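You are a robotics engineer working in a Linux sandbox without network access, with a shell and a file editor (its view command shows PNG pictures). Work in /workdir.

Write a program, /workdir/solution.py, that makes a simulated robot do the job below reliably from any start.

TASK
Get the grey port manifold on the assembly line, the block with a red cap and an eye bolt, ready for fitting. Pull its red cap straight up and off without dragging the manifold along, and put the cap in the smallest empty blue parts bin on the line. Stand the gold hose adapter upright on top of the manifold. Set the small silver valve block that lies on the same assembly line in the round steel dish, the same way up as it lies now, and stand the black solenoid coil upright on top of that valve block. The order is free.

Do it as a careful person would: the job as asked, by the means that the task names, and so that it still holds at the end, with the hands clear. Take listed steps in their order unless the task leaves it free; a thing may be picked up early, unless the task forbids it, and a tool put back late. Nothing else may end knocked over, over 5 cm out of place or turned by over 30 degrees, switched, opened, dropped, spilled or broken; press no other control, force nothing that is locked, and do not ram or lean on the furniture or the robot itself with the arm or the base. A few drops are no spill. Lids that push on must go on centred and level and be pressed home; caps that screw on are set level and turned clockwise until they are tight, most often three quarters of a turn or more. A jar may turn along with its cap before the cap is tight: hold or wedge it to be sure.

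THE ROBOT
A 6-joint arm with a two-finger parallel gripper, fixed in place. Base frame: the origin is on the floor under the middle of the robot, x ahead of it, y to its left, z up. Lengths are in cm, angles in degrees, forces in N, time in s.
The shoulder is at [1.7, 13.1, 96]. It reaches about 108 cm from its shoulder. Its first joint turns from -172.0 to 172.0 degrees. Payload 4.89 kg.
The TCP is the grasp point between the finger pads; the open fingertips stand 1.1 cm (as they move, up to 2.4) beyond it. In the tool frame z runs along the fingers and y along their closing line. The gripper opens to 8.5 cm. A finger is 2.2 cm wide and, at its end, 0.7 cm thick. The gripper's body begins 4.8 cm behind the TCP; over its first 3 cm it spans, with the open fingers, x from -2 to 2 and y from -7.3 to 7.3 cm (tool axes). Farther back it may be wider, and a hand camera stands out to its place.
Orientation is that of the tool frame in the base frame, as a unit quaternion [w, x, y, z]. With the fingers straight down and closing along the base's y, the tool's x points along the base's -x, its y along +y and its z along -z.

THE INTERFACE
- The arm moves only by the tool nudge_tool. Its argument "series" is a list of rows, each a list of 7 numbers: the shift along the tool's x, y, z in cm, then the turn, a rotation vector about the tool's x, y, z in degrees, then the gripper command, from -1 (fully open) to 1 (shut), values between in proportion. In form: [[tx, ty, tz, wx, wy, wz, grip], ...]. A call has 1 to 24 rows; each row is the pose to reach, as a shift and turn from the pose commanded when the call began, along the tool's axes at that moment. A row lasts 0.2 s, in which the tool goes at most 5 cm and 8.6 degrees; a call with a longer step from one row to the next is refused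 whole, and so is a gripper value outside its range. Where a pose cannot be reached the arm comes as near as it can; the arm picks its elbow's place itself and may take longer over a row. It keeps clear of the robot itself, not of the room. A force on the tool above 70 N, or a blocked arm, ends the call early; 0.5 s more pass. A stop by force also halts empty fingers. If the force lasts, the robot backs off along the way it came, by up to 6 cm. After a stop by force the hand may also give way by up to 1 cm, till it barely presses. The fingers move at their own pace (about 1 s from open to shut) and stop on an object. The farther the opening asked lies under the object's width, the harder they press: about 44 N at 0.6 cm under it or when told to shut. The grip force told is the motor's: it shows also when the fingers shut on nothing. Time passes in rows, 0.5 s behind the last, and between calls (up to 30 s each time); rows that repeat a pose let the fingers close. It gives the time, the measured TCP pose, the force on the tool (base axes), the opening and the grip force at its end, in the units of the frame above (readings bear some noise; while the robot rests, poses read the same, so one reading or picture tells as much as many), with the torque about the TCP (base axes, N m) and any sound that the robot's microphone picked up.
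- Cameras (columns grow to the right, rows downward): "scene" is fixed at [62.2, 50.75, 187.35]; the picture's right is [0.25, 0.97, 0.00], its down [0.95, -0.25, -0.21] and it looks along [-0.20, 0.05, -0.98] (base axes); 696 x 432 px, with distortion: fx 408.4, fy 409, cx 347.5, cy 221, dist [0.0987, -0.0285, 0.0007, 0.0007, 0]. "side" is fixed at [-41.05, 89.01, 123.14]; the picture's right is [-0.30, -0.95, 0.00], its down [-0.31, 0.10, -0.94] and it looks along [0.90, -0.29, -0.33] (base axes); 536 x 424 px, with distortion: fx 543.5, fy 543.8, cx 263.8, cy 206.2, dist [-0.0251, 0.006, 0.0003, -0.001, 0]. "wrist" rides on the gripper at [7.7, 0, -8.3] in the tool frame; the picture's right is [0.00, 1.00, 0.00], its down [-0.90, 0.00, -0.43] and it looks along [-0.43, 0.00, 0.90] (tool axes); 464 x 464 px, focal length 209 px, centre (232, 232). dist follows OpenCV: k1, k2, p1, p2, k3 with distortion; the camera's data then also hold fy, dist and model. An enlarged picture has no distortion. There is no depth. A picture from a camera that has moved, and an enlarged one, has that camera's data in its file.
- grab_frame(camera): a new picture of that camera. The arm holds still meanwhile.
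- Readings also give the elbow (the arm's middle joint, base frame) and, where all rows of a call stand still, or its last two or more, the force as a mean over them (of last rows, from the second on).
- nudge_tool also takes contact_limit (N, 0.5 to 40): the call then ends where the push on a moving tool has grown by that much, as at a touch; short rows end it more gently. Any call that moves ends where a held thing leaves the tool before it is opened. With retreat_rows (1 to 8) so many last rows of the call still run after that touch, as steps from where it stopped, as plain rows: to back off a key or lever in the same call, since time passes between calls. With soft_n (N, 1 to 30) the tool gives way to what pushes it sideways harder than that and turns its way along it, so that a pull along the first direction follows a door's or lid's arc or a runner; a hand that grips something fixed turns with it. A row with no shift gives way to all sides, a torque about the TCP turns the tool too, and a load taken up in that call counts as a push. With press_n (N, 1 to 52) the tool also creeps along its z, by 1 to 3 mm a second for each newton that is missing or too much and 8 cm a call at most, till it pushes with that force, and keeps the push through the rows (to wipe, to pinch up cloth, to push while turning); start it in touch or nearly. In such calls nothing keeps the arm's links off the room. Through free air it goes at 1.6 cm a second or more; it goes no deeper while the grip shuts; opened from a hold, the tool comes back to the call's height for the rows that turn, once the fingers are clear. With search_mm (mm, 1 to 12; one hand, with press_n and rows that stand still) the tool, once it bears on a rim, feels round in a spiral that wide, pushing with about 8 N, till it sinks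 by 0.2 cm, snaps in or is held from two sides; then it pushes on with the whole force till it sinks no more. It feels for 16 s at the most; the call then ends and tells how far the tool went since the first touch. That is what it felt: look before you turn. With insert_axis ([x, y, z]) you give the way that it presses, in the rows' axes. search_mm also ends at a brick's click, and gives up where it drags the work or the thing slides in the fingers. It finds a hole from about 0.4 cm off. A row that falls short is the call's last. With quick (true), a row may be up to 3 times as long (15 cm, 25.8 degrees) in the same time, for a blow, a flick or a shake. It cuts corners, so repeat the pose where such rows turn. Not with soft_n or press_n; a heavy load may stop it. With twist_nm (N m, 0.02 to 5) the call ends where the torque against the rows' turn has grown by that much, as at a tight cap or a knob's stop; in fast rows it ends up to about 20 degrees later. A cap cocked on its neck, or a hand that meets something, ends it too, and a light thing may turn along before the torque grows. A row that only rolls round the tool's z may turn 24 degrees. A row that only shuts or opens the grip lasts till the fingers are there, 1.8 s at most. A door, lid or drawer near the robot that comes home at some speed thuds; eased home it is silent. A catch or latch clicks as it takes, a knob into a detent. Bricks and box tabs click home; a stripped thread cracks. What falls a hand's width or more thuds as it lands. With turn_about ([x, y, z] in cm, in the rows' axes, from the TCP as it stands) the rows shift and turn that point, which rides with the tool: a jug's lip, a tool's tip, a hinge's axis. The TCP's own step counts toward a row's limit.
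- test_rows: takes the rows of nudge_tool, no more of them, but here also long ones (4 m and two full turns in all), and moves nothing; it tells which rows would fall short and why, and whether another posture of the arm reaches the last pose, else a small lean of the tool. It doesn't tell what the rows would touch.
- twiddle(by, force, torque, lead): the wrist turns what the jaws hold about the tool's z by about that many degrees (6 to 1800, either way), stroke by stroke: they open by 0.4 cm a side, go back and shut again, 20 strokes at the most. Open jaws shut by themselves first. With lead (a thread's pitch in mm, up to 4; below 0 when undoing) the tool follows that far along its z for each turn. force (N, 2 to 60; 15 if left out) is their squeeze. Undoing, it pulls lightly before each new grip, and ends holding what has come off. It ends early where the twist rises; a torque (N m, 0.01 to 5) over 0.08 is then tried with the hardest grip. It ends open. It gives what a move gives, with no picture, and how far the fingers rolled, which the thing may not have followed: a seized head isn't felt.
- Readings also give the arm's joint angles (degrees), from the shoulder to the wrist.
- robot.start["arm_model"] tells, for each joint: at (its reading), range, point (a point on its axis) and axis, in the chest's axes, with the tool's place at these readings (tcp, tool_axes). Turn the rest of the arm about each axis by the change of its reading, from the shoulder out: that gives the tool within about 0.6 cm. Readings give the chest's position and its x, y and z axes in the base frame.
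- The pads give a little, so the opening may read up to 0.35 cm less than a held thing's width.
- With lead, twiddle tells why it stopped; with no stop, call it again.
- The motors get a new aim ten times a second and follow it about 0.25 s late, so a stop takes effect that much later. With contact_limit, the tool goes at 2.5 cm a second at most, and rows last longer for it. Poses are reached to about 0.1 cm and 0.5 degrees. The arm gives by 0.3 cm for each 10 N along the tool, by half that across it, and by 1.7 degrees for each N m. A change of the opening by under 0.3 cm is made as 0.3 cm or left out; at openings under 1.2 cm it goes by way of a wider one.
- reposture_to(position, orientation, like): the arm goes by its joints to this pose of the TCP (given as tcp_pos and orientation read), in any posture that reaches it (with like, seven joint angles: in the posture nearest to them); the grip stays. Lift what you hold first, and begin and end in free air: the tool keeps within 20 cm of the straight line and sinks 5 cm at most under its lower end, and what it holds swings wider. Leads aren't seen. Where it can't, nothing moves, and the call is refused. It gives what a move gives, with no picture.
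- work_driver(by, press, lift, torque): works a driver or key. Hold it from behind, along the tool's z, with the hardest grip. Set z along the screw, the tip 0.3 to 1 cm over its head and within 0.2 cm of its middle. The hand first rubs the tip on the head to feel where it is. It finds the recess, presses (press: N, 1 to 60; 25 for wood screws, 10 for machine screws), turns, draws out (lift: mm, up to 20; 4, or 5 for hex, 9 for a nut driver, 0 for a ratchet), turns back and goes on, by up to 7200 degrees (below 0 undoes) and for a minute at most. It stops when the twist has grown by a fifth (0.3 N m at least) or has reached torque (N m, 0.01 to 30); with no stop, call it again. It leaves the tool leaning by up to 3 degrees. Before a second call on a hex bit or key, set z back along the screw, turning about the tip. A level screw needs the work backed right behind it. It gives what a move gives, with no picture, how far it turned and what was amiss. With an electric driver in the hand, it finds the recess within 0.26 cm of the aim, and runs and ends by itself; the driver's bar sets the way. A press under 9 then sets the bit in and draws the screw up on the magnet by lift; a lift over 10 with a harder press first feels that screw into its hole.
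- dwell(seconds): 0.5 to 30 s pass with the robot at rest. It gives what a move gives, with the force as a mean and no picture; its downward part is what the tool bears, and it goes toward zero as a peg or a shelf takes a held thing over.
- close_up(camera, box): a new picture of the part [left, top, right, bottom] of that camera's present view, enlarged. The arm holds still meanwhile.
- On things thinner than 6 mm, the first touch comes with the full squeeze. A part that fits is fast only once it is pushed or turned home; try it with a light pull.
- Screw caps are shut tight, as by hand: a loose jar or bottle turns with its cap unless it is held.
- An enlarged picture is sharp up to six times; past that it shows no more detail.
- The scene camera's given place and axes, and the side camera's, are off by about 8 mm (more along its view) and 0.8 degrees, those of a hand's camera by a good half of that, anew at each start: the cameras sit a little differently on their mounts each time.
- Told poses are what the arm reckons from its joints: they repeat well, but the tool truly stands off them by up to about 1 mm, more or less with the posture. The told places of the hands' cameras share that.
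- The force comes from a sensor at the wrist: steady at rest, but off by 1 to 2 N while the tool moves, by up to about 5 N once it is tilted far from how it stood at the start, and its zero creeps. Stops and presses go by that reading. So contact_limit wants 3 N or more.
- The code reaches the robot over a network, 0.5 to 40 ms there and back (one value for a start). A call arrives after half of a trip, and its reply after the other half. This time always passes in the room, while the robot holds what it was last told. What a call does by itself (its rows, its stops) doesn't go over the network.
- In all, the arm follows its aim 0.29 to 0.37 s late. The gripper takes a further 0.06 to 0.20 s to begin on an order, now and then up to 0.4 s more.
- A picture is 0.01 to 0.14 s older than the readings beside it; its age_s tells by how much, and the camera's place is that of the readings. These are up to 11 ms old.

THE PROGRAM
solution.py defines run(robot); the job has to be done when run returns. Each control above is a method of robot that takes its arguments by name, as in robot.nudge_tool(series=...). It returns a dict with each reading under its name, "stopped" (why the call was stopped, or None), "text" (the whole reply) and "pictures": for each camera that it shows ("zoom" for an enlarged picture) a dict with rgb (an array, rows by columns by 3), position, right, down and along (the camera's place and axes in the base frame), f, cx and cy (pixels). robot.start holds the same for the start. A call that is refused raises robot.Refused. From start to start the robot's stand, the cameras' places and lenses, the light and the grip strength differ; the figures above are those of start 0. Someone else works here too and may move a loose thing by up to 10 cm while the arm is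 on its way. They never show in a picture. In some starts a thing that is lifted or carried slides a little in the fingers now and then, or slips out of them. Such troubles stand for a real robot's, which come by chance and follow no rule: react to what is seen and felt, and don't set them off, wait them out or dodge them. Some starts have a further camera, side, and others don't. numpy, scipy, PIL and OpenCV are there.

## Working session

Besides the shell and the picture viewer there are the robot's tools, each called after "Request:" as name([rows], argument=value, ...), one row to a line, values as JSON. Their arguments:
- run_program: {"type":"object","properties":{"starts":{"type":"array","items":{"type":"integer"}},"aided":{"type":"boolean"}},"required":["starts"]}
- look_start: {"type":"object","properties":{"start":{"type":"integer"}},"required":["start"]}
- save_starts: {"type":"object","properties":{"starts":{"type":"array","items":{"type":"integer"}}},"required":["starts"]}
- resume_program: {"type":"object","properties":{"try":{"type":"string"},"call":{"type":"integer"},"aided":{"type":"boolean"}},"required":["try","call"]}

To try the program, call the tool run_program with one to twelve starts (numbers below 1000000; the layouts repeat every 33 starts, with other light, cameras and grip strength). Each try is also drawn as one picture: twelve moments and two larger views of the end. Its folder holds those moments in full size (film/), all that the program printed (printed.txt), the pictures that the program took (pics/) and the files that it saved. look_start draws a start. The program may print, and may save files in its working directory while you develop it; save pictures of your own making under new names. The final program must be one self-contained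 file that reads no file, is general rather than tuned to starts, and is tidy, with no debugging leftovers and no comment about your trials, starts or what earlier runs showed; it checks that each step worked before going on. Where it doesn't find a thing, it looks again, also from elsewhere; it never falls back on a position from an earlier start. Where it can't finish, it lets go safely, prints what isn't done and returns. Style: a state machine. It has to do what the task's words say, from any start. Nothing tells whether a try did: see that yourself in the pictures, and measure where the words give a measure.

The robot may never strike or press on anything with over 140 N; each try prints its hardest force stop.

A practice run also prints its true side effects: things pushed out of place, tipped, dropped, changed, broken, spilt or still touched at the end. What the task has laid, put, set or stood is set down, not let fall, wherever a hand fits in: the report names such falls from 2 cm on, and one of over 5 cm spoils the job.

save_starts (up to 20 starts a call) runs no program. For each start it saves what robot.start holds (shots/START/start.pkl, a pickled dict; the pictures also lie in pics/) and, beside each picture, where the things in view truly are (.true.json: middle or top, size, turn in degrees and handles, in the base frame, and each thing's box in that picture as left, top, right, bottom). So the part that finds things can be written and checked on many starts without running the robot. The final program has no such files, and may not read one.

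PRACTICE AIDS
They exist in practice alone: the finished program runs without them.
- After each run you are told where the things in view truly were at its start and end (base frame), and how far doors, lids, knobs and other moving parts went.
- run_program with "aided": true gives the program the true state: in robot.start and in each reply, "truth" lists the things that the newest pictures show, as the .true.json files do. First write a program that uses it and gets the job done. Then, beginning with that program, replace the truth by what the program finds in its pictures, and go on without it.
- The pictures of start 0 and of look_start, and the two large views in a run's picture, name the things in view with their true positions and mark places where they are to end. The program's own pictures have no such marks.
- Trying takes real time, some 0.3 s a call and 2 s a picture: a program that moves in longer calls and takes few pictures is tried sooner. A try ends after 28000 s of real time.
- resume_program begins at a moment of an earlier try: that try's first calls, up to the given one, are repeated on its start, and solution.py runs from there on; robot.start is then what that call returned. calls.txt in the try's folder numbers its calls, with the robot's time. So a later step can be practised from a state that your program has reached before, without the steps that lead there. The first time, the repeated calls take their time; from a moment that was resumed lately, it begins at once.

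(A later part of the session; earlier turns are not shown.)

```bash
cd /workdir; cat src/g_mission.py
```

```text
# ---------------------------------------------------------------------------------- the job

class State(Enum):
    FIND_MANIFOLD = auto()
    MAP_LINE = auto()
    CALIBRATE = auto()
    SURVEY = auto()
    CHOOSE_BIN = auto()
    NEXT_JOB = auto()
    LOCATE = auto()
    APPROACH = auto()
    GRIP = auto()
    LIFT = auto()
    CARRY = auto()
    SET_DOWN = auto()
    RELEASE = auto()
    RECOVER = auto()
    FINISH = auto()
    DONE = auto()


class Mission:
    """The state machine. Each state is a method that checks its work and returns the next state."""

    def __init__(self, robot):
        self.arm, self.refused = Arm(robot), robot.Refused
        self.line = self.planner = self.manifold = self.bin = None
        self.found, self.blue_spots = {}, []
        self.jobs, self.agenda, self.job = [], [], None
        self.grasp = self.goal = self.load = None
        self.trail, self.setbacks = [], Counter()

    def run(self):
        state = State.FIND_MANIFOLD
        while state is not State.DONE:
            try:
                state = getattr(self, state.name.lower())()
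            except (Trouble, self.refused) as trouble:
                print(f"{self.job.words if self.job else 'Looking round'}, {state.name}: {trouble}")
                state = self.after_setback(state)
        self.report()

    def after_setback(self, state):
        self.setbacks[state] += 1
        if state is State.FINISH:
            return State.DONE
        if state is State.RECOVER and self.setbacks[state] > 4:
            return State.FINISH
        if self.job:
            return State.RECOVER
        return state if self.setbacks[state] < 3 else State.FINISH

    def report(self):
        undone = [job.words for job in self.jobs if not job.in_place()]
        print("Not done: " + "; ".join(undone) if undone else "All done." if self.jobs else "Not done")

    # ------------------------------------------------------------------ looking and moving

    def look(self, point=None, radius=None, at=None):
        """A view in which the hand, and the known things but the one looked at, are screens."""
        picture = self.arm.picture(point, radius)
        screens = [(self.arm.pose, hand_model(round(self.arm.opening, 1)).solids[:-1])]
        if self.load:
            self.load.pose = self.arm.pose @ self.grasp.hold
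        if self.line:
            screens += [(t.pose, t.model.body) for t in self.line.things if t is not at]
        return View(picture, self.arm.mount, screens)

    def look_at(self, thing):
        return self.look(thing.centre, thing.model.radius + 1.5, thing)

    def travel(self, goal):
        if self.load:
            self.load.pose = self.arm.pose @ self.grasp.hold
        else:
            self.arm.open_to(FULL_OPENING)
        way = self.planner.route(goal, self.load)
        self.trail += way
        self.arm.move(*way)

    def recognise(self, thing, least_share=0.4):
        """Whether the thing shows from here where it should be; if so, its pose is refined."""
        result = fit([self.look_at(thing)], thing.model, thing.pose)
        if result.score < GOOD_FIT or result.share < least_share:
            return False
        thing.pose = result.pose
        return True

    def seek(self, thing):
        """Searches ever wider round where the thing was, each time from another viewpoint."""
        model, views, guesses = thing.model, [], []
        viewpoints = self.planner.viewpoints(thing.centre, 32, thing)
        for viewpoint, reach in zip(viewpoints, (14, 14, 14, 22, 30, 45)):
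            self.travel(viewpoint)
            views = views[-1:] + [self.look(thing.centre, reach + 3, thing)]
            places = self.line.places(thing.centre, reach, thing)
            guesses = guesses[-6:] + search(views[-1], model, model.stances(bool(model.pinches)), places)
            if len(views) == 2 and guesses:
                play = FREE if model.pinches else RESTING
                best = max((fit(views, model, guess, play) for guess in guesses),
                           key=lambda f: f.score * (f.share > 0.35) + 0.04 * f.pose[2, 2])
                if best.score > GOOD_FIT and best.share > 0.35:
                    thing.pose = best.pose
                    return
        raise Trouble(f"the {model.name} is not to be found")

    def find_again(self, thing):
        for viewpoint in itertools.islice(self.planner.viewpoints(thing.centre, 27, thing), 2):
            self.travel(viewpoint)
            if self.recognise(thing):
                return
        self.seek(thing)

    # ------------------------------------------------------------------ getting to know the line

    def find_manifold(self):
        """Looks round from on high for a red spot with a manifold under it."""
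        arm, again = self.arm, self.setbacks[State.FIND_MANIFOLD]
        height, bearing = max(arm.pose[2, 3], arm.robot.start["chest position"][2] + 22), heading(arm.pose[:3, 3])
        arm.move(shifted(arm.pose, (height - arm.pose[2, 3]) * Z))
        arm.open_to(FULL_OPENING)
        stances = [frame(s[:3, :3], -s[:3, :3] @ (PORT + CAP.middle)) for s in MANIFOLD.stances()]
        for bearing in [bearing] + sorted(range(-120, 121, 40), key=lambda b: abs(b - bearing)):
            way = [frame(hand_rotation(b, 5 + 10 * again), turn(Z, b) @ (55, 0, height))
                   for b in np.linspace(heading(arm.pose[:3, 3]), bearing, 6)[1:]]
            if not arm.can_follow(*way):
                continue
            arm.move(*way)
            view = self.look()
            for blob in view.blobs("red", 25)[:6]:
                ray, distance = view.ray(blob.mean(axis=0)), 2.9 * view.focal / np.sqrt(len(blob))
                if distance > 15 and ray[2] < -0.4:
                    close = self.look(view.eye + distance * ray, 15)
                    places = view.eye + np.outer(distance * np.arange(0.7, 1.5, 0.01), ray)
                    fits = [fit([close], MANIFOLD, guess, UPRIGHT)
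                            for guess in search(close, MANIFOLD, stances, places)]
                    best = max(fits, key=lambda f: f.score, default=None)
                    if best and best.score > GOOD_FIT and best.share > 0.6:
                        self.manifold = Thing(MANIFOLD, best.pose)
                        return State.MAP_LINE
        raise Trouble("no manifold with a red cap is in sight")

    def map_line(self):
        """Finds how the belt runs and how far back it is free, still from on high."""
        centre, height, views = self.manifold.centre, self.arm.pose[2, 3], []
        for swerve in (40, 0, -40):
            place = centre - (12 + 5 * self.setbacks[State.MAP_LINE]) * turn(Z, heading(centre) + 1.5 * swerve)[:, 0]
            viewpoint = frame(hand_rotation(heading(centre), 5), (*place[:2], height))
            if self.arm.can_follow(viewpoint):
                self.arm.move(viewpoint)
            views.append(self.look())
        self.line = Line(views, self.manifold)
        self.planner = Planner(self.arm, self.line)
        return State.CALIBRATE

    def calibrate(self):
        """Finds how the camera truly sits on the hand, from several views of the manifold."""
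        manifold, views = self.manifold, []
        if self.setbacks[State.CALIBRATE]:
            self.seek(manifold)
        for viewpoint in itertools.islice(self.planner.viewpoints(manifold.centre, 26, manifold), 5):
            self.travel(viewpoint)
            views.append(self.look_at(manifold))
        result = fit(views, MANIFOLD, manifold.pose, UPRIGHT, reach=1.6, calibrate=True)
        if len(views) < 3 or min(rate([v], MANIFOLD, result.pose).score for v in views) < GOOD_FIT:
            raise Trouble("the views of the manifold do not agree")
        self.arm.mount, manifold.pose = views[0].mount, result.pose
        self.line.pose[2, 3] = result.pose[2, 3]
        return State.SURVEY

    def survey(self):
        """Goes along the line, as far as the arm reaches, to find the other things and the bins."""
        line, again = self.line, self.setbacks[State.SURVEY]
        for along in np.arange(-140, 140, 28) + 14 * again:
            point = apply(line.pose, (line.depth / 2, along, 0))
            viewpoint = self.arm.aimed(point, 42, line.facing + (0, 25, -25)[again], 10 + 8 * again)
            if not self.planner.reachable(viewpoint):
                continue
            self.travel(viewpoint)
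            view = self.look()
            for model in (ADAPTER, COIL, BLOCK, DISH):
                if model not in self.found:
                    self.spot(view, model, line.places(point, 26))
            for blob in view.blobs("blue", 300):
                ray = view.ray(blob.mean(axis=0))
                spot = view.eye + ray * (point[2] + 4 - view.eye[2]) / min(ray[2], -0.1)
                if 0 < apply(inverse(line.pose), spot)[0] < line.depth + 20:
                    self.blue_spots.append(spot)
        missing = [m.name for m in (ADAPTER, COIL, BLOCK, DISH) if m not in self.found]
        if missing:
            raise Trouble("not found: " + ", ".join(missing))
        return State.CHOOSE_BIN

    def spot(self, view, model, places):
        """Notes a thing of this model if the view suggests one and a close look bears it out."""
        fits = [fit([view], model, guess) for guess in search(view, model, model.stances(), places, 4)]
        for rough in sorted(fits, key=lambda f: -f.score)[:2]:
            thing = Thing(model, rough.pose)
            if rough.score > 0.45 and self.recognise(thing, least_share=0.7):
                self.found[model] = thing
                self.line.things.append(thing)
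                return

    def choose_bin(self):
        """Measures each blue bin, looks into it, and takes the smallest empty one."""
        bins, empties = [], []
        for spot in self.blue_spots:
            if all(norm(spot - other.centre) > other.model.radius for other in bins):
                views = []
                for viewpoint in itertools.islice(self.planner.viewpoints(spot, 36), 3):
                    self.travel(viewpoint)
                    views.append(self.look(spot, 20))
                candidate, empty = measure_bin(views, spot, self.line.pose[2, 3]) if views else (None, False)
                bins += [candidate] * bool(candidate)
                empties += [candidate] * int(empty)
        if not empties:
            raise Trouble("there is no empty blue bin within reach")
        self.line.things += bins
        self.bin = min(empties, key=lambda thing: thing.model.radius)
        cap = Thing(CAP, self.manifold.pose @ frame(position=PORT))
        self.line.things.append(cap)
        adapter, coil, block, dish = (self.found[m] for m in (ADAPTER, COIL, BLOCK, DISH))
        near = lattice((0, -1.2, 1.2), (0, -1.2, 1.2), [0])
        self.jobs = [
            Job("Cap into the bin", cap, self.bin, near + self.bin.model.deck * Z,
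                0.7 * self.bin.model.radius, upright=False),
            Job("Adapter onto the manifold", adapter, self.manifold, np.array([(2.4, 0, 5.6)]), 2.0),
            Job("Valve block into the dish", block, dish, np.array([DISH.deck * Z]), 2.0),
            Job("Coil onto the valve block", coil, block, np.array([BLOCK.deck * Z]), 1.3, yaw_step=90)]
        self.agenda = self.jobs + self.jobs[::-1]
        return State.NEXT_JOB

    # ------------------------------------------------------------------ moving one thing

    def next_job(self):
        if not self.agenda:
            self.job = None
            return State.FINISH
        self.job = self.agenda.pop(0)
        return State.LOCATE

    def locate(self):
        """Looks at the carrier and the thing; if it is not in place, plans how to take it."""
        job = self.job
        if job.tries >= 8:
            return State.NEXT_JOB
        self.find_again(job.carrier)
        if not (job.set_down and self.recognise(job.thing)):
            self.find_again(job.thing)
        if job.set_down and job.in_place():
            return State.NEXT_JOB
        job.set_down = False
        job.tries += 1
        self.grasp = self.planner.transfer(job.thing, job.goals())
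        if self.grasp is None:
            raise Trouble("there is no way to take it")
        return State.APPROACH

    def approach(self):
        """Comes in by stages, and looks at each whether the thing is still there."""
        arm, thing, grasp = self.arm, self.job.thing, self.grasp
        self.travel(backed(grasp.tool(thing.pose), STAND_OFF))
        arm.open_to(min(grasp.width + TAKING_SPARE, FULL_OPENING))
        depth = fingertip(arm.opening) - apply(grasp.hold, thing.model.corners)[:, 2].min()
        for distance in (depth + 0.7, 0):
            if not self.recognise(thing, least_share=0.25):
                raise Trouble("it is no longer where it was")
            arm.move(backed(grasp.tool(thing.pose), distance), pace=0.5, contact_limit=5)
        if not self.recognise(thing, least_share=0.2):
            raise Trouble("it is not between the fingers")
        return State.GRIP

    def grip(self):
        arm, thing, grasp = self.arm, self.job.thing, self.grasp
        arm.open_to(0)
        if abs(arm.opening - grasp.width) > 0.8:
            raise Trouble("the fingers did not close on it")
        arm.held_width, self.load, self.trail = arm.opening, thing, [arm.pose]
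        return State.LIFT

    def lift(self):
        """Lifts slowly and straight up, which also pulls the cap off."""
        arm = self.arm
        before = arm.force[2]
        self.trail.append(shifted(arm.pose, (2.5 if self.load.model is CAP else 1.5) * Z))
        arm.move(self.trail[-1], pace=0.25)
        if self.load.model is CAP and before - arm.force[2] > 8:
            raise Trouble("the cap does not come off")
        return State.CARRY

    def carry(self):
        """Brings the thing over its goal, and checks from there that the carrier has stayed."""
        job, grasp = self.job, self.grasp
        for _ in range(3):
            job.thing.pose = self.arm.pose @ grasp.hold
            self.goal, _ = self.planner.best_goal(job.thing, grasp, job.goals())
            if self.goal is None:
                break
            way = self.planner.route(shifted(grasp.tool(self.goal), 2 * Z), job.thing)[:-1]
            self.trail += way
            self.arm.move(*way, pace=2.0)
            if rate([self.look_at(job.carrier)], job.carrier.model, job.carrier.pose).score > 0.4:
                return State.SET_DOWN
            self.seek(job.carrier)
        raise Trouble("it cannot be brought to its place")

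    def set_down(self):
        """Sees how the thing sits in the fingers now, and lowers it until it touches."""
        arm, thing, grasp = self.arm, self.job.thing, self.grasp
        view = self.look_at(thing)
        seen = fit([view], thing.model, thing.pose, (1, 0.1, 1, 0, 10, 0), arm.pose[:3, :3])
        if seen.score > max(GOOD_FIT, rate([view], thing.model, thing.pose).score + 0.1):
            grasp.hold = inverse(arm.pose) @ seen.pose
        tool = grasp.tool(self.goal)
        arm.move(shifted(tool, (arm.pose[2, 3] - tool[2, 3]) * Z), pace=1.0)
        for _ in range(2):
            touched = arm.feel(shifted(tool, -1.5 * Z), pace=0.5, contact_limit=4.5)
            if touched and arm.pose[2, 3] < tool[2, 3] + 1.2:
                return State.RELEASE
        raise Trouble("it did not touch down where it should")

    def release(self):
        arm = self.arm
        self.load.pose, self.load = self.goal, None
        arm.open_to(min(self.grasp.width + LEAVING_SPARE, FULL_OPENING))
        self.job.set_down = True
        arm.move(backed(arm.pose, STAND_OFF), pace=1.0)
        return State.LOCATE

    def recover(self):
        """Puts back what is held, or notes where it fell, and backs off for a fresh look."""
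        arm = self.arm
        self.job.tries += 1
        if self.load and arm.holding:
            arm.move(*self.trail[:0:-1], pace=2.0)
            arm.feel(shifted(self.trail[0], -Z), pace=0.5, contact_limit=4.5)
        if self.load:
            self.load.pose, self.load = arm.pose @ self.grasp.hold, None
        if self.grasp and arm.asked == 0:
            arm.open_to(min(self.grasp.width + LEAVING_SPARE, FULL_OPENING))
        if arm.pose[2, 3] < self.line.pose[2, 3] + 16:
            arm.feel(backed(arm.pose, STAND_OFF), contact_limit=15)
        return State.LOCATE

    def finish(self):
        """Takes the hand up and away from the work."""
        if self.line:
            point = apply(self.line.pose, (0, apply(inverse(self.line.pose), self.arm.pose[:3, 3])[1], 32))
            self.travel(frame(hand_rotation(self.line.facing, 10), point))
        return State.DONE


def run(robot):
    Mission(robot).run()
```

```bash
cd /workdir; cat dev/wrap.py dev/mk.sh dev/build.sh dev/ev.py dev/show.py dev/ed.py dev/util.py; ls runs/014_start1; cat runs/014_start1/events.txt | tail -60
```

```text
# ======== development recorder (not part of the final program)
import pickle, time, traceback
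np.set_printoptions(precision=2, suppress=True, linewidth=200)
LOG = []; EV = []; TRUTH = {}; CUR = {}
TN = {'manifold':'port manifold','red cap':'port cap','hose adapter':'hose adapter','solenoid coil':'new solenoid coil','valve block':'valve block','steel dish':'steel parts dish','parts bin':'parts bin'}
def ev(*a): EV.append(' '.join(str(x) for x in a))
class Rec:
    def __init__(s, robot):
        s.r = robot; s.start = robot.start; s.Refused = robot.Refused; s.n = 0; s.t = 0; s.note(robot.start); LOG.append(('start', {}, robot.start, ''))
    def note(s, d):
        for t in d.get('truth') or []:
            if 'size' in t: TRUTH[t['name']] = t
    def __getattr__(s, name):
        def f(**kw):
            if 'HOOK' in globals(): kw = HOOK(s, name, kw) or kw
            d = getattr(s.r, name)(**kw); s.n += 1; s.note(d); s.t = d.get('time_s', s.t)
            if name == 'nudge_tool': d = dict(d, pictures={})
            LOG.append((name, kw, d, CUR.get('state')))
            if d.get('stopped'): ev(f'  [{s.n}] stop: {d["stopped"][:70]} tcp {d["tcp_pos"]} F {d["contact_force"]}')
            return d
        return f
def err(model, pose):
    t = TRUTH.get(TN[model.name])
    if not t: return ''
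    c = apply(pose, model.middle + (np.array([0, -0.6, 0]) if model is COIL else 0)) if model is not MANIFOLD else apply(pose, (0, 0, 2.8))
    return f"err {c - t['centre']} dyaw {wrapped(heading(pose[:3,0]) - t['yaw']):.1f}"
_fit = fit
def fit(views, model, pose, *a, **k):
    r = _fit(views, model, pose, *a, **k)
    ev(f"    fit[{len(LOG)-1}] {model.name} v{len(views)} s {r.score:.2f} sh {r.share:.2f} at {r.pose[:3,3]} yaw {heading(r.pose[:3,0]):.0f} tilt {angle(r.pose[:3,2],Z):.0f} {err(model, r.pose)}")
    return r
def run(robot):
    rec = Rec(robot); m = Mission(rec); CUR['m'] = m
    def wrap(name):
        f = getattr(m, name)
        def g():
            CUR['state'] = name; ev(f'[{rec.n}] t={rec.t} cpu={time.process_time()-t0:.0f} {name} {m.job.words if m.job else ""} tcp {m.arm.pose[:3,3]} ang {hand_angles(m.arm.pose).round(0)} w {m.arm.opening} F {m.arm.force}')
            try: return f()
            except Exception as e:
                ev('  !!', repr(e)); raise
            finally:
                if name == 'map_line' and m.line: ev('  line', m.line.pose[:3,3], 'facing', round(m.line.facing,1), 'depth', m.line.depth)
                if name == 'calibrate': ev('  mount', m.arm.mount[:3,3], turn_vector(m.arm.mount[:3,:3]))
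                if name == 'choose_bin' and m.bin: ev('  bin', np.ptp(m.bin.model.corners,axis=0), m.bin.pose[:3,3], heading(m.bin.pose[:3,0]), 'spots', np.array(m.blue_spots).round(0).tolist())
        setattr(m, name, g)
    for s in State:
        if hasattr(m, s.name.lower()): wrap(s.name.lower())
    t0 = time.process_time()
    try: m.run()
    except Exception:
        ev(traceback.format_exc()); print(traceback.format_exc()[-600:])
    finally:
        ev(f'end t={rec.t} calls {rec.n} pics {sum(bool(l[2].get("pictures")) for l in LOG)} cpu {time.process_time()-t0:.0f}')
        open('events.txt', 'w').write('\n'.join(EV) + '\n'); pickle.dump(LOG, open('log.pkl', 'wb'))
#!/bin/bash
# mk.sh [extra hook file]: development build with recorder
cd /workdir; dev/build.sh; cat dev/sol.py dev/wrap.py $1 > solution.py; python3 -c "import solution"; wc -l dev/sol.py
#!/bin/bash
cd /workdir; cat src/[a-y]_*.py > dev/sol.py
# ev.py run-prefix : compact summary of the runs
import sys,glob,re
for d in sorted(glob.glob(f'/workdir/runs/{sys.argv[1]}_start*'),key=lambda d:int(d.split('start')[1])):
    L=open(d+'/events.txt').read().split('\n'); o=[]; state=''; mins={}
    for l in L:
        m=re.match(r'\[(\d+)\] t=\S+ cpu=\d+ (\w+)',l)
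        if m: state=m[2]
        if l.startswith(('  line','  bin')): o.append(re.sub(r' spots.*','',re.sub(r'\s+',' ',l))[:60])
        if l.startswith('  !!') or 'Traceback' in l: o.append('\n    '+state+l[:110])
        if 'stop:' in l and 'as much as' not in l: o.append('\n    '+state+l[:150])
        if l.startswith('end'): o.append(l)
        m=re.match(r'\s+fit\[(\d+)\] (.*) v1 s (\S+) sh (\S+)',l)
        if m and state in('locate','approach'):
            k=m[2].split()[-1]; mins[k]=min(mins.get(k,(9,0)),(float(m[3]),int(m[1])))
    print(d.split('/')[-1],'|'.join(o)); print('     min',' '.join(f'{k}:{v[0]}@{v[1]}' for k,v in mins.items()))
# show.py run idx... : montage of logged pictures (the nearest earlier picture)
from util import *
L=pickle.load(open(f'runs/{sys.argv[1]}/log.pkl','rb'))
ims=[]
for i in map(int,sys.argv[2:]):
    while not L[i][2].get('pictures'): i-=1
    P=L[i][2]['pictures']; p=P.get('zoom') or P['wrist']
    ims.append(txt(p['rgb'][:,:,::-1].copy(),str(i)))
cv2.imwrite('dev/a.png',mont(ims,min(4,len(ims)),400,400))
def sub(p,a,b):
    p='/workdir/src/'+p; s=open(p).read(); assert s.count(a)>=1,(p,a); open(p,'w').write(s.replace(a,b))
def cut(p,a,b,new):
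    p='/workdir/src/'+p; s=open(p).read(); i=s.index(a); j=s.index(b,i) if b else len(s); open(p,'w').write(s[:i]+new+s[j:])
import sys,pickle; sys.path.insert(0,'/workdir/dev')
import numpy as np,cv2
np.set_printoptions(precision=2,suppress=True,linewidth=160)
import sol as S
from mont import mont
NAMES={'port manifold':'MANIFOLD','port cap':'CAP','hose adapter':'ADAPTER','new solenoid coil':'COIL','valve block':'BLOCK','steel parts dish':'DISH'}
def tpose(t):
    R=S.turn(S.Z,t['yaw']); p=np.array([*t['centre'][:2],t['foot_top_z'][0]])
    if t['name']=='new solenoid coil': p=p+R@[0,0.6,0]
    return S.frame(R,p)
def draw(pic,view,items,sc=1):
    im=cv2.resize(pic['rgb'][:,:,::-1].copy(),None,fx=sc,fy=sc,interpolation=cv2.INTER_CUBIC)
    for model,pose in items:
        pts,_,_,col=S.outline(model,S.apply(S.inverse(pose),view.eye)); P=S.apply(pose,pts); ok=view.sees(P)
        for u,c in zip(view.project(P)[ok],col[ok]):
            cv2.circle(im,tuple((((u+0.5)*sc-0.5)*16).round().astype(int)),16,(0,255,0) if c<0 else (255,0,255),-1,cv2.LINE_AA,4)
    return im
def drawsolids(im,view,pose,solids,sc=1):
    for s in solids:
        for a,b,_,_ in s.edges():
            P=S.apply(pose,np.linspace(a,b,12)); loc=S.apply(S.inverse(view.camera),P); u=view.project(P)[loc[:,2]>1]
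            if len(u)>1: cv2.polylines(im,[(np.clip(u,-3000,3000)*sc).round().astype(np.int32)],False,(0,255,255),1,cv2.LINE_AA)
    return im
def txt(im,s): cv2.putText(im,s,(5,20),0,0.6,(0,0,255),2); return im
calls.txt
events.txt
film
film.png
log.pkl
pics
printed.txt
solution.py
    fit[280] valve block v1 s 0.73 sh 0.88 at [ 78.56 -32.15  79.35] yaw -162 tilt 1 err [ 0.27 -0.12 -0.05] dyaw 178.1
    fit[282] valve block v1 s 1.00 sh 0.50 at [ 78.13 -32.03  79.35] yaw -158 tilt 1 err [-0.16  0.   -0.05] dyaw -178.5
[282] t=253.1 cpu=36 grip Valve block into the dish tcp [ 76.96 -32.61  82.65] ang [19. 50. -1.] w 7.83 F [ 0.7 -1.   2.7]
[283] t=255.2 cpu=36 lift Valve block into the dish tcp [ 76.97 -32.51  82.62] ang [19. 50. -1.] w 5.0 F [0.5 2.7 3.6]
[285] t=258.0 cpu=36 carry Valve block into the dish tcp [ 76.96 -32.57  84.1 ] ang [19. 50. -1.] w 5.0 F [ -1.8  -4.6 -20.3]
[291] t=260.6 cpu=36 set_down Valve block into the dish tcp [ 74.81 -32.66  84.77] ang [ 0. 51. -0.] w 5.0 F [ 1.2 -1.3 -8.4]
    fit[292] valve block v1 s 0.99 sh 0.98 at [ 76.29 -32.64  81.5 ] yaw -180 tilt 2 err [0.37 0.06 0.6 ] dyaw -180.0
  [294] stop: stopped in row 4: the force on the tool changed by as much as was aske tcp [74.85, -32.66, 83.84] F [1.8, -1.1, -8.4]
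[294] t=262.9 cpu=36 release Valve block into the dish tcp [ 74.85 -32.66  83.84] ang [-0. 52.  0.] w 5.0 F [ 1.8 -1.1 -8.4]
[296] t=266.8 cpu=36 locate Valve block into the dish tcp [ 66.96 -32.72  90.  ] ang [ 0. 52.  0.] w 6.89 F [ 2.2 -1.9  1.8]
  !! Trouble('the steel dish is not to be found')
[296] t=266.8 cpu=36 recover Valve block into the dish tcp [ 66.96 -32.72  90.  ] ang [ 0. 52.  0.] w 6.89 F [ 2.2 -1.9  1.8]
[297] t=271.5 cpu=36 locate Valve block into the dish tcp [ 59.05 -32.69  96.08] ang [ 0. 52.  0.] w 6.89 F [ 1.9 -2.2  2.3]
  !! Trouble('the steel dish is not to be found')
[297] t=271.5 cpu=36 recover Valve block into the dish tcp [ 59.05 -32.69  96.08] ang [ 0. 52.  0.] w 6.89 F [ 1.9 -2.2  2.3]
[297] t=271.5 cpu=36 locate Valve block into the dish tcp [ 59.05 -32.69  96.08] ang [ 0. 52.  0.] w 6.89 F [ 1.9 -2.2  2.3]
  !! Trouble('the steel dish is not to be found')
[297] t=271.5 cpu=36 recover Valve block into the dish tcp [ 59.05 -32.69  96.08] ang [ 0. 52.  0.] w 6.89 F [ 1.9 -2.2  2.3]
[297] t=271.5 cpu=36 locate Valve block into the dish tcp [ 59.05 -32.69  96.08] ang [ 0. 52.  0.] w 6.89 F [ 1.9 -2.2  2.3]
  !! Trouble('the steel dish is not to be found')
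[297] t=271.5 cpu=36 recover Valve block into the dish tcp [ 59.05 -32.69  96.08] ang [ 0. 52.  0.] w 6.89 F [ 1.9 -2.2  2.3]
[297] t=271.5 cpu=36 locate Valve block into the dish tcp [ 59.05 -32.69  96.08] ang [ 0. 52.  0.] w 6.89 F [ 1.9 -2.2  2.3]
  !! Trouble('the steel dish is not to be found')
[297] t=271.5 cpu=36 recover Valve block into the dish tcp [ 59.05 -32.69  96.08] ang [ 0. 52.  0.] w 6.89 F [ 1.9 -2.2  2.3]
[297] t=271.5 cpu=36 locate Valve block into the dish tcp [ 59.05 -32.69  96.08] ang [ 0. 52.  0.] w 6.89 F [ 1.9 -2.2  2.3]
[297] t=271.5 cpu=36 next_job Valve block into the dish tcp [ 59.05 -32.69  96.08] ang [ 0. 52.  0.] w 6.89 F [ 1.9 -2.2  2.3]
[297] t=271.5 cpu=36 locate Coil onto the valve block tcp [ 59.05 -32.69  96.08] ang [ 0. 52.  0.] w 6.89 F [ 1.9 -2.2  2.3]
    fit[302] valve block v1 s 0.95 sh 1.00 at [ 75.93 -32.91  79.42] yaw -178 tilt 0 err [-0.07 -0.01  0.02] dyaw 179.9
    fit[306] solenoid coil v1 s 0.79 sh 1.00 at [ 57.99 -16.09  78.02] yaw -180 tilt 0 err [-0.01  1.11  0.02] dyaw -179.9
[322] t=278.0 cpu=37 approach Coil onto the valve block tcp [ 54.78 -16.01  97.94] ang [-0. 10.  0.] w 8.53 F [ 0.1 -1.   1.2]
    fit[326] solenoid coil v1 s 0.79 sh 1.00 at [ 57.98 -16.05  78.02] yaw 180 tilt 0 err [-0.02  1.15  0.02] dyaw 180.0
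    fit[328] solenoid coil v1 s 0.78 sh 1.00 at [ 58.02 -16.06  78.02] yaw 180 tilt 0 err [0.02 1.14 0.02] dyaw 179.5
    fit[330] solenoid coil v1 s 0.70 sh 1.00 at [ 57.95 -16.01  78.02] yaw 179 tilt 0 err [-0.04  1.19  0.02] dyaw 179.3
[330] t=287.6 cpu=38 grip Coil onto the valve block tcp [ 57.36 -15.45  81.37] ang [-0. 40.  0.] w 8.53 F [ 0.9 -1.6  2.7]
[331] t=290.0 cpu=38 lift Coil onto the valve block tcp [ 57.39 -15.43  81.41] ang [-0. 40.  0.] w 5.61 F [ 0.4 -1.7  2.3]
[332] t=291.8 cpu=38 carry Coil onto the valve block tcp [ 57.41 -15.48  82.89] ang [-0. 40.  0.] w 5.61 F [ 0.9 -1.3 -1.7]
[336] t=296.2 cpu=38 set_down Coil onto the valve block tcp [ 75.21 -32.39  89.75] ang [ 1. 40. -0.] w 5.61 F [ 1.  -0.9 -1.4]
    fit[337] solenoid coil v1 s 0.30 sh 0.83 at [ 75.81 -32.98  86.51] yaw -179 tilt 0 err [-0.31  0.02  0.21] dyaw 179.4
  [339] stop: stopped in row 6: the force on the tool changed by as much as was aske tcp [75.26, -32.37, 87.79] F [0.8, -1.1, -0.4]
[339] t=298.9 cpu=38 release Coil onto the valve block tcp [ 75.26 -32.37  87.79] ang [ 2. 40.  0.] w 5.61 F [ 0.8 -1.1 -0.4]
[342] t=303.5 cpu=38 locate Coil onto the valve block tcp [ 68.79 -32.64  95.47] ang [ 2. 40.  0.] w 7.43 F [ 0.7 -1.3  2.3]
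    fit[347] valve block v1 s 0.94 sh 0.48 at [ 75.84 -32.9   79.42] yaw -178 tilt 0 err [-0.16  0.    0.02] dyaw 179.8
    fit[348] solenoid coil v1 s 0.85 sh 0.92 at [ 76.1  -31.8   84.42] yaw -178 tilt 0 err [-0.02  1.2   0.02] dyaw 180.0
[348] t=305.6 cpu=38 next_job Coil onto the valve block tcp [ 65.79 -32.8   96.27] ang [-0. 35.  0.] w 8.53 F [ 0.8 -1.4  1.9]
[348] t=305.6 cpu=38 locate Coil onto the valve block tcp [ 65.79 -32.8   96.27] ang [-0. 35.  0.] w 8.53 F [ 0.8 -1.4  1.9]
    fit[352] valve block v1 s 0.86 sh 0.65 at [ 75.92 -32.94  79.42] yaw -178 tilt 0 err [-0.08 -0.04  0.02] dyaw 179.9
    fit[353] solenoid coil v1 s 0.90 sh 1.00 at [ 76.13 -31.85  84.42] yaw -179 tilt 0 err [0.01 1.15 0.02] dyaw 179.5
[353] t=307.6 cpu=39 next_job Coil onto the valve block tcp [ 68.7  -32.81  99.29] ang [-0. 10. -0.] w 8.53 F [ 0.6 -1.3  0.6]
[353] t=307.6 cpu=39 locate Valve block into the dish tcp [ 68.7  -32.81  99.29] ang [-0. 10. -0.] w 8.53 F [ 0.6 -1.3  0.6]
[353] t=307.6 cpu=39 next_job Valve block into the dish tcp [ 68.7  -32.81  99.29] ang [-0. 10. -0.] w 8.53 F [ 0.6 -1.3  0.6]
[353] t=307.6 cpu=39 locate Adapter onto the manifold tcp [ 68.7  -32.81  99.29] ang [-0. 10. -0.] w 8.53 F [ 0.6 -1.3  0.6]
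    fit[358] manifold v1 s 0.95 sh 1.00 at [61.96  9.92 78.02] yaw -0 tilt 0 err [-0.04 -0.08  0.02] dyaw -0.3
    fit[359] hose adapter v1 s 1.00 sh 0.90 at [64.28  9.87 83.62] yaw 60 tilt 0 err [-0.02 -0.13  0.02] dyaw 59.5
[359] t=312.5 cpu=39 next_job Adapter onto the manifold tcp [ 58.78  10.05 101.02] ang [-0. 10.  0.] w 8.53 F [ 0.4 -1.5  1.1]
[359] t=312.5 cpu=39 locate Cap into the bin tcp [ 58.78  10.05 101.02] ang [-0. 10.  0.] w 8.53 F [ 0.4 -1.5  1.1]
    fit[363] parts bin v1 s 1.00 sh 1.00 at [76.5  30.39 78.02] yaw 90 tilt 0 err [ 0.   -0.11 -0.05] dyaw 89.7
    fit[364] red cap v1 s 1.00 sh 1.00 at [76.5  30.31 78.32] yaw -15 tilt 0 err [-0.1  -0.1   0.02] dyaw -0.2
[364] t=315.1 cpu=39 next_job Cap into the bin tcp [69.34 30.53 98.23] ang [-0. 10.  0.] w 8.53 F [-0.1 -1.1  0.8]
[364] t=315.1 cpu=39 finish  tcp [69.34 30.53 98.23] ang [-0. 10.  0.] w 8.53 F [-0.1 -1.1  0.8]
end t=318.1 calls 366 pics 83 cpu 39
```

```bash
cd /workdir; grep -n "Valve block" runs/014_start1/events.txt | head -3; awk '/Valve block/{f=1} f' runs/014_start1/events.txt | head -48 | cut -c1-200; echo; awk '/Valve block/{f=1} f' runs/014_start15/events.txt | head -40 | cut -c1-200
```

```text
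87:[201] t=170.2 cpu=29 locate Valve block into the dish tcp [ 58.83  10.07 101.09] ang [-1. 10.  0.] w 8.48 F [ 0.5 -1.3  1. ]
90:[214] t=178.3 cpu=30 approach Valve block into the dish tcp [ 70.19 -31.47  97.78] ang [-0. 10.  0.] w 8.48 F [-0.1 -1.1  0.2]
94:[223] t=189.0 cpu=30 grip Valve block into the dish tcp [ 77.78 -32.04  81.42] ang [20. 45. -1.] w 7.88 F [ 0.8 -1.7  2.4]
[201] t=170.2 cpu=29 locate Valve block into the dish tcp [ 58.83  10.07 101.09] ang [-1. 10.  0.] w 8.48 F [ 0.5 -1.3  1. ]
    fit[206] steel dish v1 s 1.00 sh 1.00 at [ 55.85 -33.06  78.02] yaw -0 tilt 0 err [-0.15 -0.06 -0.01] dyaw -0.0
    fit[211] valve block v1 s 0.93 sh 1.00 at [ 79.28 -31.47  78.02] yaw -160 tilt 0 err [-0.02 -0.07  0.02] dyaw 179.8
[214] t=178.3 cpu=30 approach Valve block into the dish tcp [ 70.19 -31.47  97.78] ang [-0. 10.  0.] w 8.48 F [-0.1 -1.1  0.2]
    fit[219] valve block v1 s 0.99 sh 1.00 at [ 79.28 -31.45  78.02] yaw -160 tilt 0 err [-0.02 -0.05  0.02] dyaw 179.6
    fit[221] valve block v1 s 0.98 sh 1.00 at [ 79.22 -31.44  78.02] yaw -160 tilt 0 err [-0.08 -0.04  0.02] dyaw 179.8
    fit[223] valve block v1 s 0.99 sh 1.00 at [ 79.19 -31.37  78.02] yaw -159 tilt 0 err [-0.11  0.03  0.02] dyaw -178.5
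[223] t=189.0 cpu=30 grip Valve block into the dish tcp [ 77.78 -32.04  81.42] ang [20. 45. -1.] w 7.88 F [ 0.8 -1.7  2.4]
[224] t=191.1 cpu=30 lift Valve block into the dish tcp [ 77.78 -32.01  81.42] ang [20. 45. -0.] w 5.0 F [ 0.9 -2.1  3.1]
[225] t=192.9 cpu=30 carry Valve block into the dish tcp [ 77.81 -32.03  82.85] ang [20. 44. -0.] w 5.0 F [ 0.5 -1.2 -8.7]
[231] t=197.3 cpu=30 set_down Valve block into the dish tcp [ 54.2  -33.04  86.31] ang [ 0. 45. -0.] w 5.0 F [ 1.7 -1.5 -9.4]
    fit[232] valve block v1 s 0.97 sh 1.00 at [ 55.62 -33.07  82.46] yaw 180 tilt 0 err [0.02 0.04 1.06] dyaw -179.2
  [234] stop: stopped in row 5: the force on the tool changed by as much as was aske tcp [54.45, -33.06, 85.3] F [0.8, -2.1, -8.1]
  [235] stop: stopped in row 3: the force on the tool changed by as much as was aske tcp [54.5, -33.07, 85.29] F [0.5, -1.2, -7.0]
  !! Trouble('it did not touch down where it should')
[235] t=200.7 cpu=31 recover Valve block into the dish tcp [ 54.5  -33.07  85.29] ang [ 0. 45.  0.] w 5.0 F [ 0.5 -1.2 -7. ]
  [239] stop: stopped in row 2: the force on the tool changed by as much as was aske tcp [77.74, -32.2, 83.22] F [-5.2, -0.1, -5.2]
[242] t=214.6 cpu=31 locate Valve block into the dish tcp [ 71.12 -34.59  90.39] ang [21. 44. -1.] w 6.89 F [ 0.7 -1.7  2.1]
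    fit[247] steel dish v1 s 0.22 sh 1.00 at [ 55.7  -33.19  78.02] yaw -0 tilt 0 err [-20.6   -0.59  -0.01] dyaw -24.0
    fit[251] steel dish v1 s 0.21 sh 1.00 at [ 55.99 -33.01  78.02] yaw -0 tilt 0 err [-20.31  -0.41  -0.01] dyaw -24.0
    fit[259] steel dish v2 s 0.24 sh 0.83 at [ 55.16 -20.21  78.02] yaw -0 tilt 0 err [-21.14  12.39  -0.01] dyaw -24.0
    fit[259] steel dish v2 s 0.19 sh 0.97 at [ 65.72 -22.78  78.02] yaw 0 tilt 0 err [-10.58   9.82  -0.01] dyaw -24.0
    fit[259] steel dish v2 s 0.22 sh 1.00 at [ 55.5  -43.26  78.02] yaw 0 tilt 0 err [-20.8  -10.66  -0.01] dyaw -24.0
    fit[259] steel dish v2 s 0.27 sh 1.00 at [ 55.59 -25.84  78.02] yaw -0 tilt 0 err [-20.71   6.76  -0.01] dyaw -24.0
    fit[259] steel dish v2 s 0.10 sh 0.99 at [ 64.09 -39.88  78.02] yaw 0 tilt 0 err [-12.21  -7.28  -0.01] dyaw -24.0
    fit[259] steel dish v2 s 0.24 sh 0.84 at [ 55.52 -20.4   78.02] yaw -0 tilt 0 err [-20.78  12.2   -0.01] dyaw -24.0
    fit[259] steel dish v2 s 0.26 sh 0.97 at [ 55.66 -25.18  78.02] yaw 0 tilt 0 err [-20.64   7.42  -0.01] dyaw -24.0
    fit[259] steel dish v2 s 0.22 sh 1.00 at [ 55.48 -42.99  78.02] yaw 0 tilt 0 err [-20.82 -10.39  -0.01] dyaw -24.0
    fit[259] steel dish v2 s 0.11 sh 0.86 at [ 62.64 -20.86  78.02] yaw -0 tilt 0 err [-13.66  11.74  -0.01] dyaw -24.0
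    fit[259] steel dish v2 s 0.18 sh 0.89 at [ 70.26 -31.07  78.02] yaw 0 tilt 0 err [-6.04  1.53 -0.01] dyaw -24.0
    fit[259] steel dish v2 s 0.10 sh 0.95 at [ 64.52 -40.85  78.02] yaw 0 tilt 0 err [-11.78  -8.25  -0.01] dyaw -24.0
    fit[263] steel dish v2 s 0.24 sh 0.80 at [ 55.59 -20.48  78.02] yaw -0 tilt 0 err [-20.71  12.12  -0.01] dyaw -24.0
    fit[263] steel dish v2 s 0.24 sh 0.98 at [ 56.13 -25.42  78.02] yaw 0 tilt 0 err [-20.17   7.18  -0.01] dyaw -24.0
    fit[263] steel dish v2 s 0.20 sh 0.99 at [ 55.51 -42.89  78.02] yaw -0 tilt 0 err [-20.79 -10.29  -0.01] dyaw -24.0
    fit[263] steel dish v2 s 0.10 sh 0.78 at [ 62.6  -20.76  78.02] yaw -0 tilt 0 err [-13.7   11.84  -0.01] dyaw -24.0
    fit[263] steel dish v2 s 0.15 sh 0.90 at [ 69.8  -31.75  78.02] yaw 0 tilt 0 err [-6.5   0.85 -0.01] dyaw -24.0
    fit[263] steel dish v2 s 0.10 sh 0.96 at [ 64.72 -41.    78.02] yaw -0 tilt 0 err [-11.58  -8.4   -0.01] dyaw -24.0
    fit[263] steel dish v2 s 0.21 sh 0.85 at [ 56.21 -21.5   78.02] yaw 0 tilt 0 err [-20.09  11.1   -0.01] dyaw -24.0
    fit[263] steel dish v2 s 0.19 sh 0.99 at [ 55.52 -43.51  78.02] yaw 0 tilt 0 err [-20.78 -10.91  -0.01] dyaw -24.0
    fit[263] steel dish v2 s 0.24 sh 0.98 at [ 56.13 -25.42  78.02] yaw 0 tilt 0 err [-20.17   7.18  -0.01] dyaw -24.0
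    fit[263] steel dish v2 s 0.14 sh 0.94 at [ 64.43 -24.11  78.02] yaw 0 tilt 0 err [-11.87   8.49  -0.01] dyaw -24.0
    fit[263] steel dish v2 s 0.16 sh 0.91 at [ 69.64 -37.63  78.02] yaw -0 tilt 0 err [-6.66 -5.03 -0.01] dyaw -24.0
    fit[267] steel dish v2 s 0.09 sh 1.00 at [ 64.83 -40.8   78.02] yaw 0 tilt 0 err [-11.47  -8.2   -0.01] dyaw -24.0
    fit[267] steel dish v2 s 0.16 sh 0.86 at [ 56.15 -22.02  78.02] yaw 0 tilt 0 err [-20.15  10.58  -0.01] dyaw -24.0
    fit[267] steel dish v2 s 0.15 sh 0.99 at [ 55.4  -43.5   78.02] yaw -0 tilt 0 err [-20.9  -10.9   -0.01] dyaw -24.0
    fit[267] steel dish v2 s 0.22 sh 0.98 at [ 55.56 -25.32  78.02] yaw 0 tilt 0 err [-20.74   7.28  -0.01] dyaw -24.0
    fit[267] steel dish v2 s 0.18 sh 0.96 at [ 63.71 -24.61  78.02] yaw -0 tilt 0 err [-12.59   7.99  -0.01] dyaw -24.0
    fit[267] steel dish v2 s 0.20 sh 0.95 at [ 70.1  -37.45  78.02] yaw -0 tilt 0 err [-6.2  -4.85 -0.01] dyaw -24.0

[185] t=153.6 cpu=29 locate Valve block into the dish tcp [ 30.93  59.11 100.69] ang [45. 10.  0.] w 8.46 F [-0.6  0.   0.6]
    fit[190] steel dish v1 s 1.00 sh 1.00 at [59.4  26.69 77.77] yaw -0 tilt 0 err [ 0.   -0.21 -0.25] dyaw -45.0
    fit[194] valve block v1 s 0.94 sh 1.00 at [74.87 44.41 77.77] yaw -115 tilt 0 err [ 0.07 -0.09 -0.23] dyaw 179.9
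[197] t=160.9 cpu=29 approach Valve block into the dish tcp [68.12 37.92 97.47] ang [45. 10. -0.] w 8.46 F [-0.2 -0.3  0.7]
    fit[201] valve block v1 s 0.99 sh 1.00 at [74.91 44.51 77.77] yaw -115 tilt 0 err [ 0.11  0.01 -0.23] dyaw 180.0
    fit[203] valve block v1 s 0.97 sh 1.00 at [74.94 44.52 77.77] yaw -115 tilt 0 err [ 0.14  0.02 -0.23] dyaw 180.0
    fit[205] valve block v1 s 0.97 sh 1.00 at [74.92 44.52 77.77] yaw -114 tilt 0 err [ 0.12  0.02 -0.23] dyaw -179.1
[205] t=171.1 cpu=29 grip Valve block into the dish tcp [74.27 43.02 81.08] ang [65. 45.  0.] w 7.8 F [ 0.8 -0.7  1.5]
[206] t=173.5 cpu=29 lift Valve block into the dish tcp [74.25 43.   81.09] ang [65. 45.  0.] w 4.99 F [-0.7  2.8  3.3]
[208] t=176.2 cpu=29 carry Valve block into the dish tcp [74.22 43.08 82.65] ang [65. 45.  0.] w 4.99 F [  1.1  -0.6 -10.3]
[213] t=179.8 cpu=30 set_down Valve block into the dish tcp [58.29 25.54 86.05] ang [45. 45.  0.] w 4.99 F [ 0.6  0.4 -9.6]
    fit[214] valve block v1 s 0.91 sh 0.99 at [59.2  26.39 82.8 ] yaw -135 tilt 2 err [-0.04 -0.17  0.5 ] dyaw 179.9
  [216] stop: stopped in row 6: the force on the tool changed by as much as was aske tcp [58.29, 25.48, 84.13] F [0.0, 0.6, -8.3]
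  [217] stop: stopped in row 2: the force on the tool changed by as much as was aske tcp [58.25, 25.51, 84.14] F [0.3, 0.1, -8.6]
  !! Trouble('it did not touch down where it should')
[217] t=183.6 cpu=30 recover Valve block into the dish tcp [58.25 25.51 84.14] ang [45. 45.  0.] w 4.99 F [ 0.3  0.1 -8.6]
  [221] stop: stopped in row 3: the force on the tool changed by as much as was aske tcp [74.0, 42.67, 82.84] F [-8.3, -7.4, -2.8]
[224] t=198.5 cpu=30 locate Valve block into the dish tcp [71.07 36.3  89.98] ang [65. 45.  0.] w 6.79 F [ 1.4 -0.2  0.9]
    fit[229] steel dish v1 s 0.30 sh 1.00 at [59.52 26.79 77.77] yaw -0 tilt 0 err [-13.78 -14.71  -0.25] dyaw -70.0
    fit[233] steel dish v1 s 0.28 sh 1.00 at [59.53 26.86 77.77] yaw -0 tilt 0 err [-13.77 -14.64  -0.25] dyaw -70.0
    fit[241] steel dish v2 s 0.30 sh 0.85 at [50.72 34.79 77.77] yaw -0 tilt 0 err [-22.58  -6.71  -0.25] dyaw -70.0
    fit[241] steel dish v2 s 0.23 sh 1.00 at [65.51 19.25 77.77] yaw -0 tilt 0 err [ -7.79 -22.25  -0.25] dyaw -70.0
    fit[241] steel dish v2 s 0.23 sh 1.00 at [60.38 25.71 77.77] yaw 0 tilt 0 err [-12.92 -15.79  -0.25] dyaw -70.0
    fit[241] steel dish v2 s 0.28 sh 0.90 at [69.54 37.12 77.77] yaw 0 tilt 0 err [-3.76 -4.38 -0.25] dyaw -70.0
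    fit[241] steel dish v2 s 0.25 sh 1.00 at [60.21 23.75 77.77] yaw 0 tilt 0 err [-13.09 -17.75  -0.25] dyaw -70.0
    fit[241] steel dish v2 s 0.20 sh 0.94 at [72.68 32.56 77.77] yaw 0 tilt 0 err [-0.62 -8.94 -0.25] dyaw -70.0
    fit[241] steel dish v2 s 0.29 sh 0.80 at [49.41 35.77 77.77] yaw 0 tilt 0 err [-23.89  -5.73  -0.25] dyaw -70.0
    fit[241] steel dish v2 s 0.24 sh 1.00 at [60.14 25.31 77.77] yaw 0 tilt 0 err [-13.16 -16.19  -0.25] dyaw -70.0
    fit[241] steel dish v2 s 0.25 sh 0.96 at [66.85 18.65 77.77] yaw 0 tilt 0 err [ -6.45 -22.85  -0.25] dyaw -70.0
    fit[241] steel dish v2 s 0.21 sh 0.98 at [60.73 41.08 77.77] yaw -0 tilt 0 err [-12.57  -0.42  -0.25] dyaw -70.0
    fit[241] steel dish v2 s 0.27 sh 0.74 at [47.69 34.22 77.77] yaw -0 tilt 0 err [-25.61  -7.28  -0.25] dyaw -70.0
    fit[241] steel dish v2 s 0.14 sh 0.93 at [72.31 27.15 77.77] yaw -0 tilt 0 err [ -0.99 -14.35  -0.25] dyaw -70.0
    fit[245] steel dish v2 s 0.29 sh 0.76 at [49.6  35.83 77.77] yaw 0 tilt 0 err [-23.7   -5.67  -0.25] dyaw -70.0
    fit[245] steel dish v2 s 0.22 sh 1.00 at [60.16 25.37 77.77] yaw -0 tilt 0 err [-13.14 -16.13  -0.25] dyaw -70.0
    fit[245] steel dish v2 s 0.24 sh 0.98 at [66.85 18.73 77.77] yaw -0 tilt 0 err [ -6.45 -22.77  -0.25] dyaw -70.0
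    fit[245] steel dish v2 s 0.20 sh 0.87 at [60.58 40.84 77.77] yaw -0 tilt 0 err [-12.72  -0.66  -0.25] dyaw -70.0
    fit[245] steel dish v2 s 0.27 sh 0.70 at [47.78 34.24 77.77] yaw 0 tilt 0 err [-25.52  -7.26  -0.25] dyaw -70.0
    fit[245] steel dish v2 s 0.15 sh 0.94 at [72.34 27.3  77.77] yaw -0 tilt 0 err [ -0.96 -14.2   -0.25] dyaw -70.0
    fit[245] steel dish v2 s 0.23 sh 1.00 at [60.47 25.09 77.77] yaw 0 tilt 0 err [-12.83 -16.41  -0.25] dyaw -70.0
    fit[245] steel dish v2 s 0.27 sh 0.85 at [51.44 34.91 77.77] yaw 0 tilt 0 err [-21.86  -6.59  -0.25] dyaw -70.0
```

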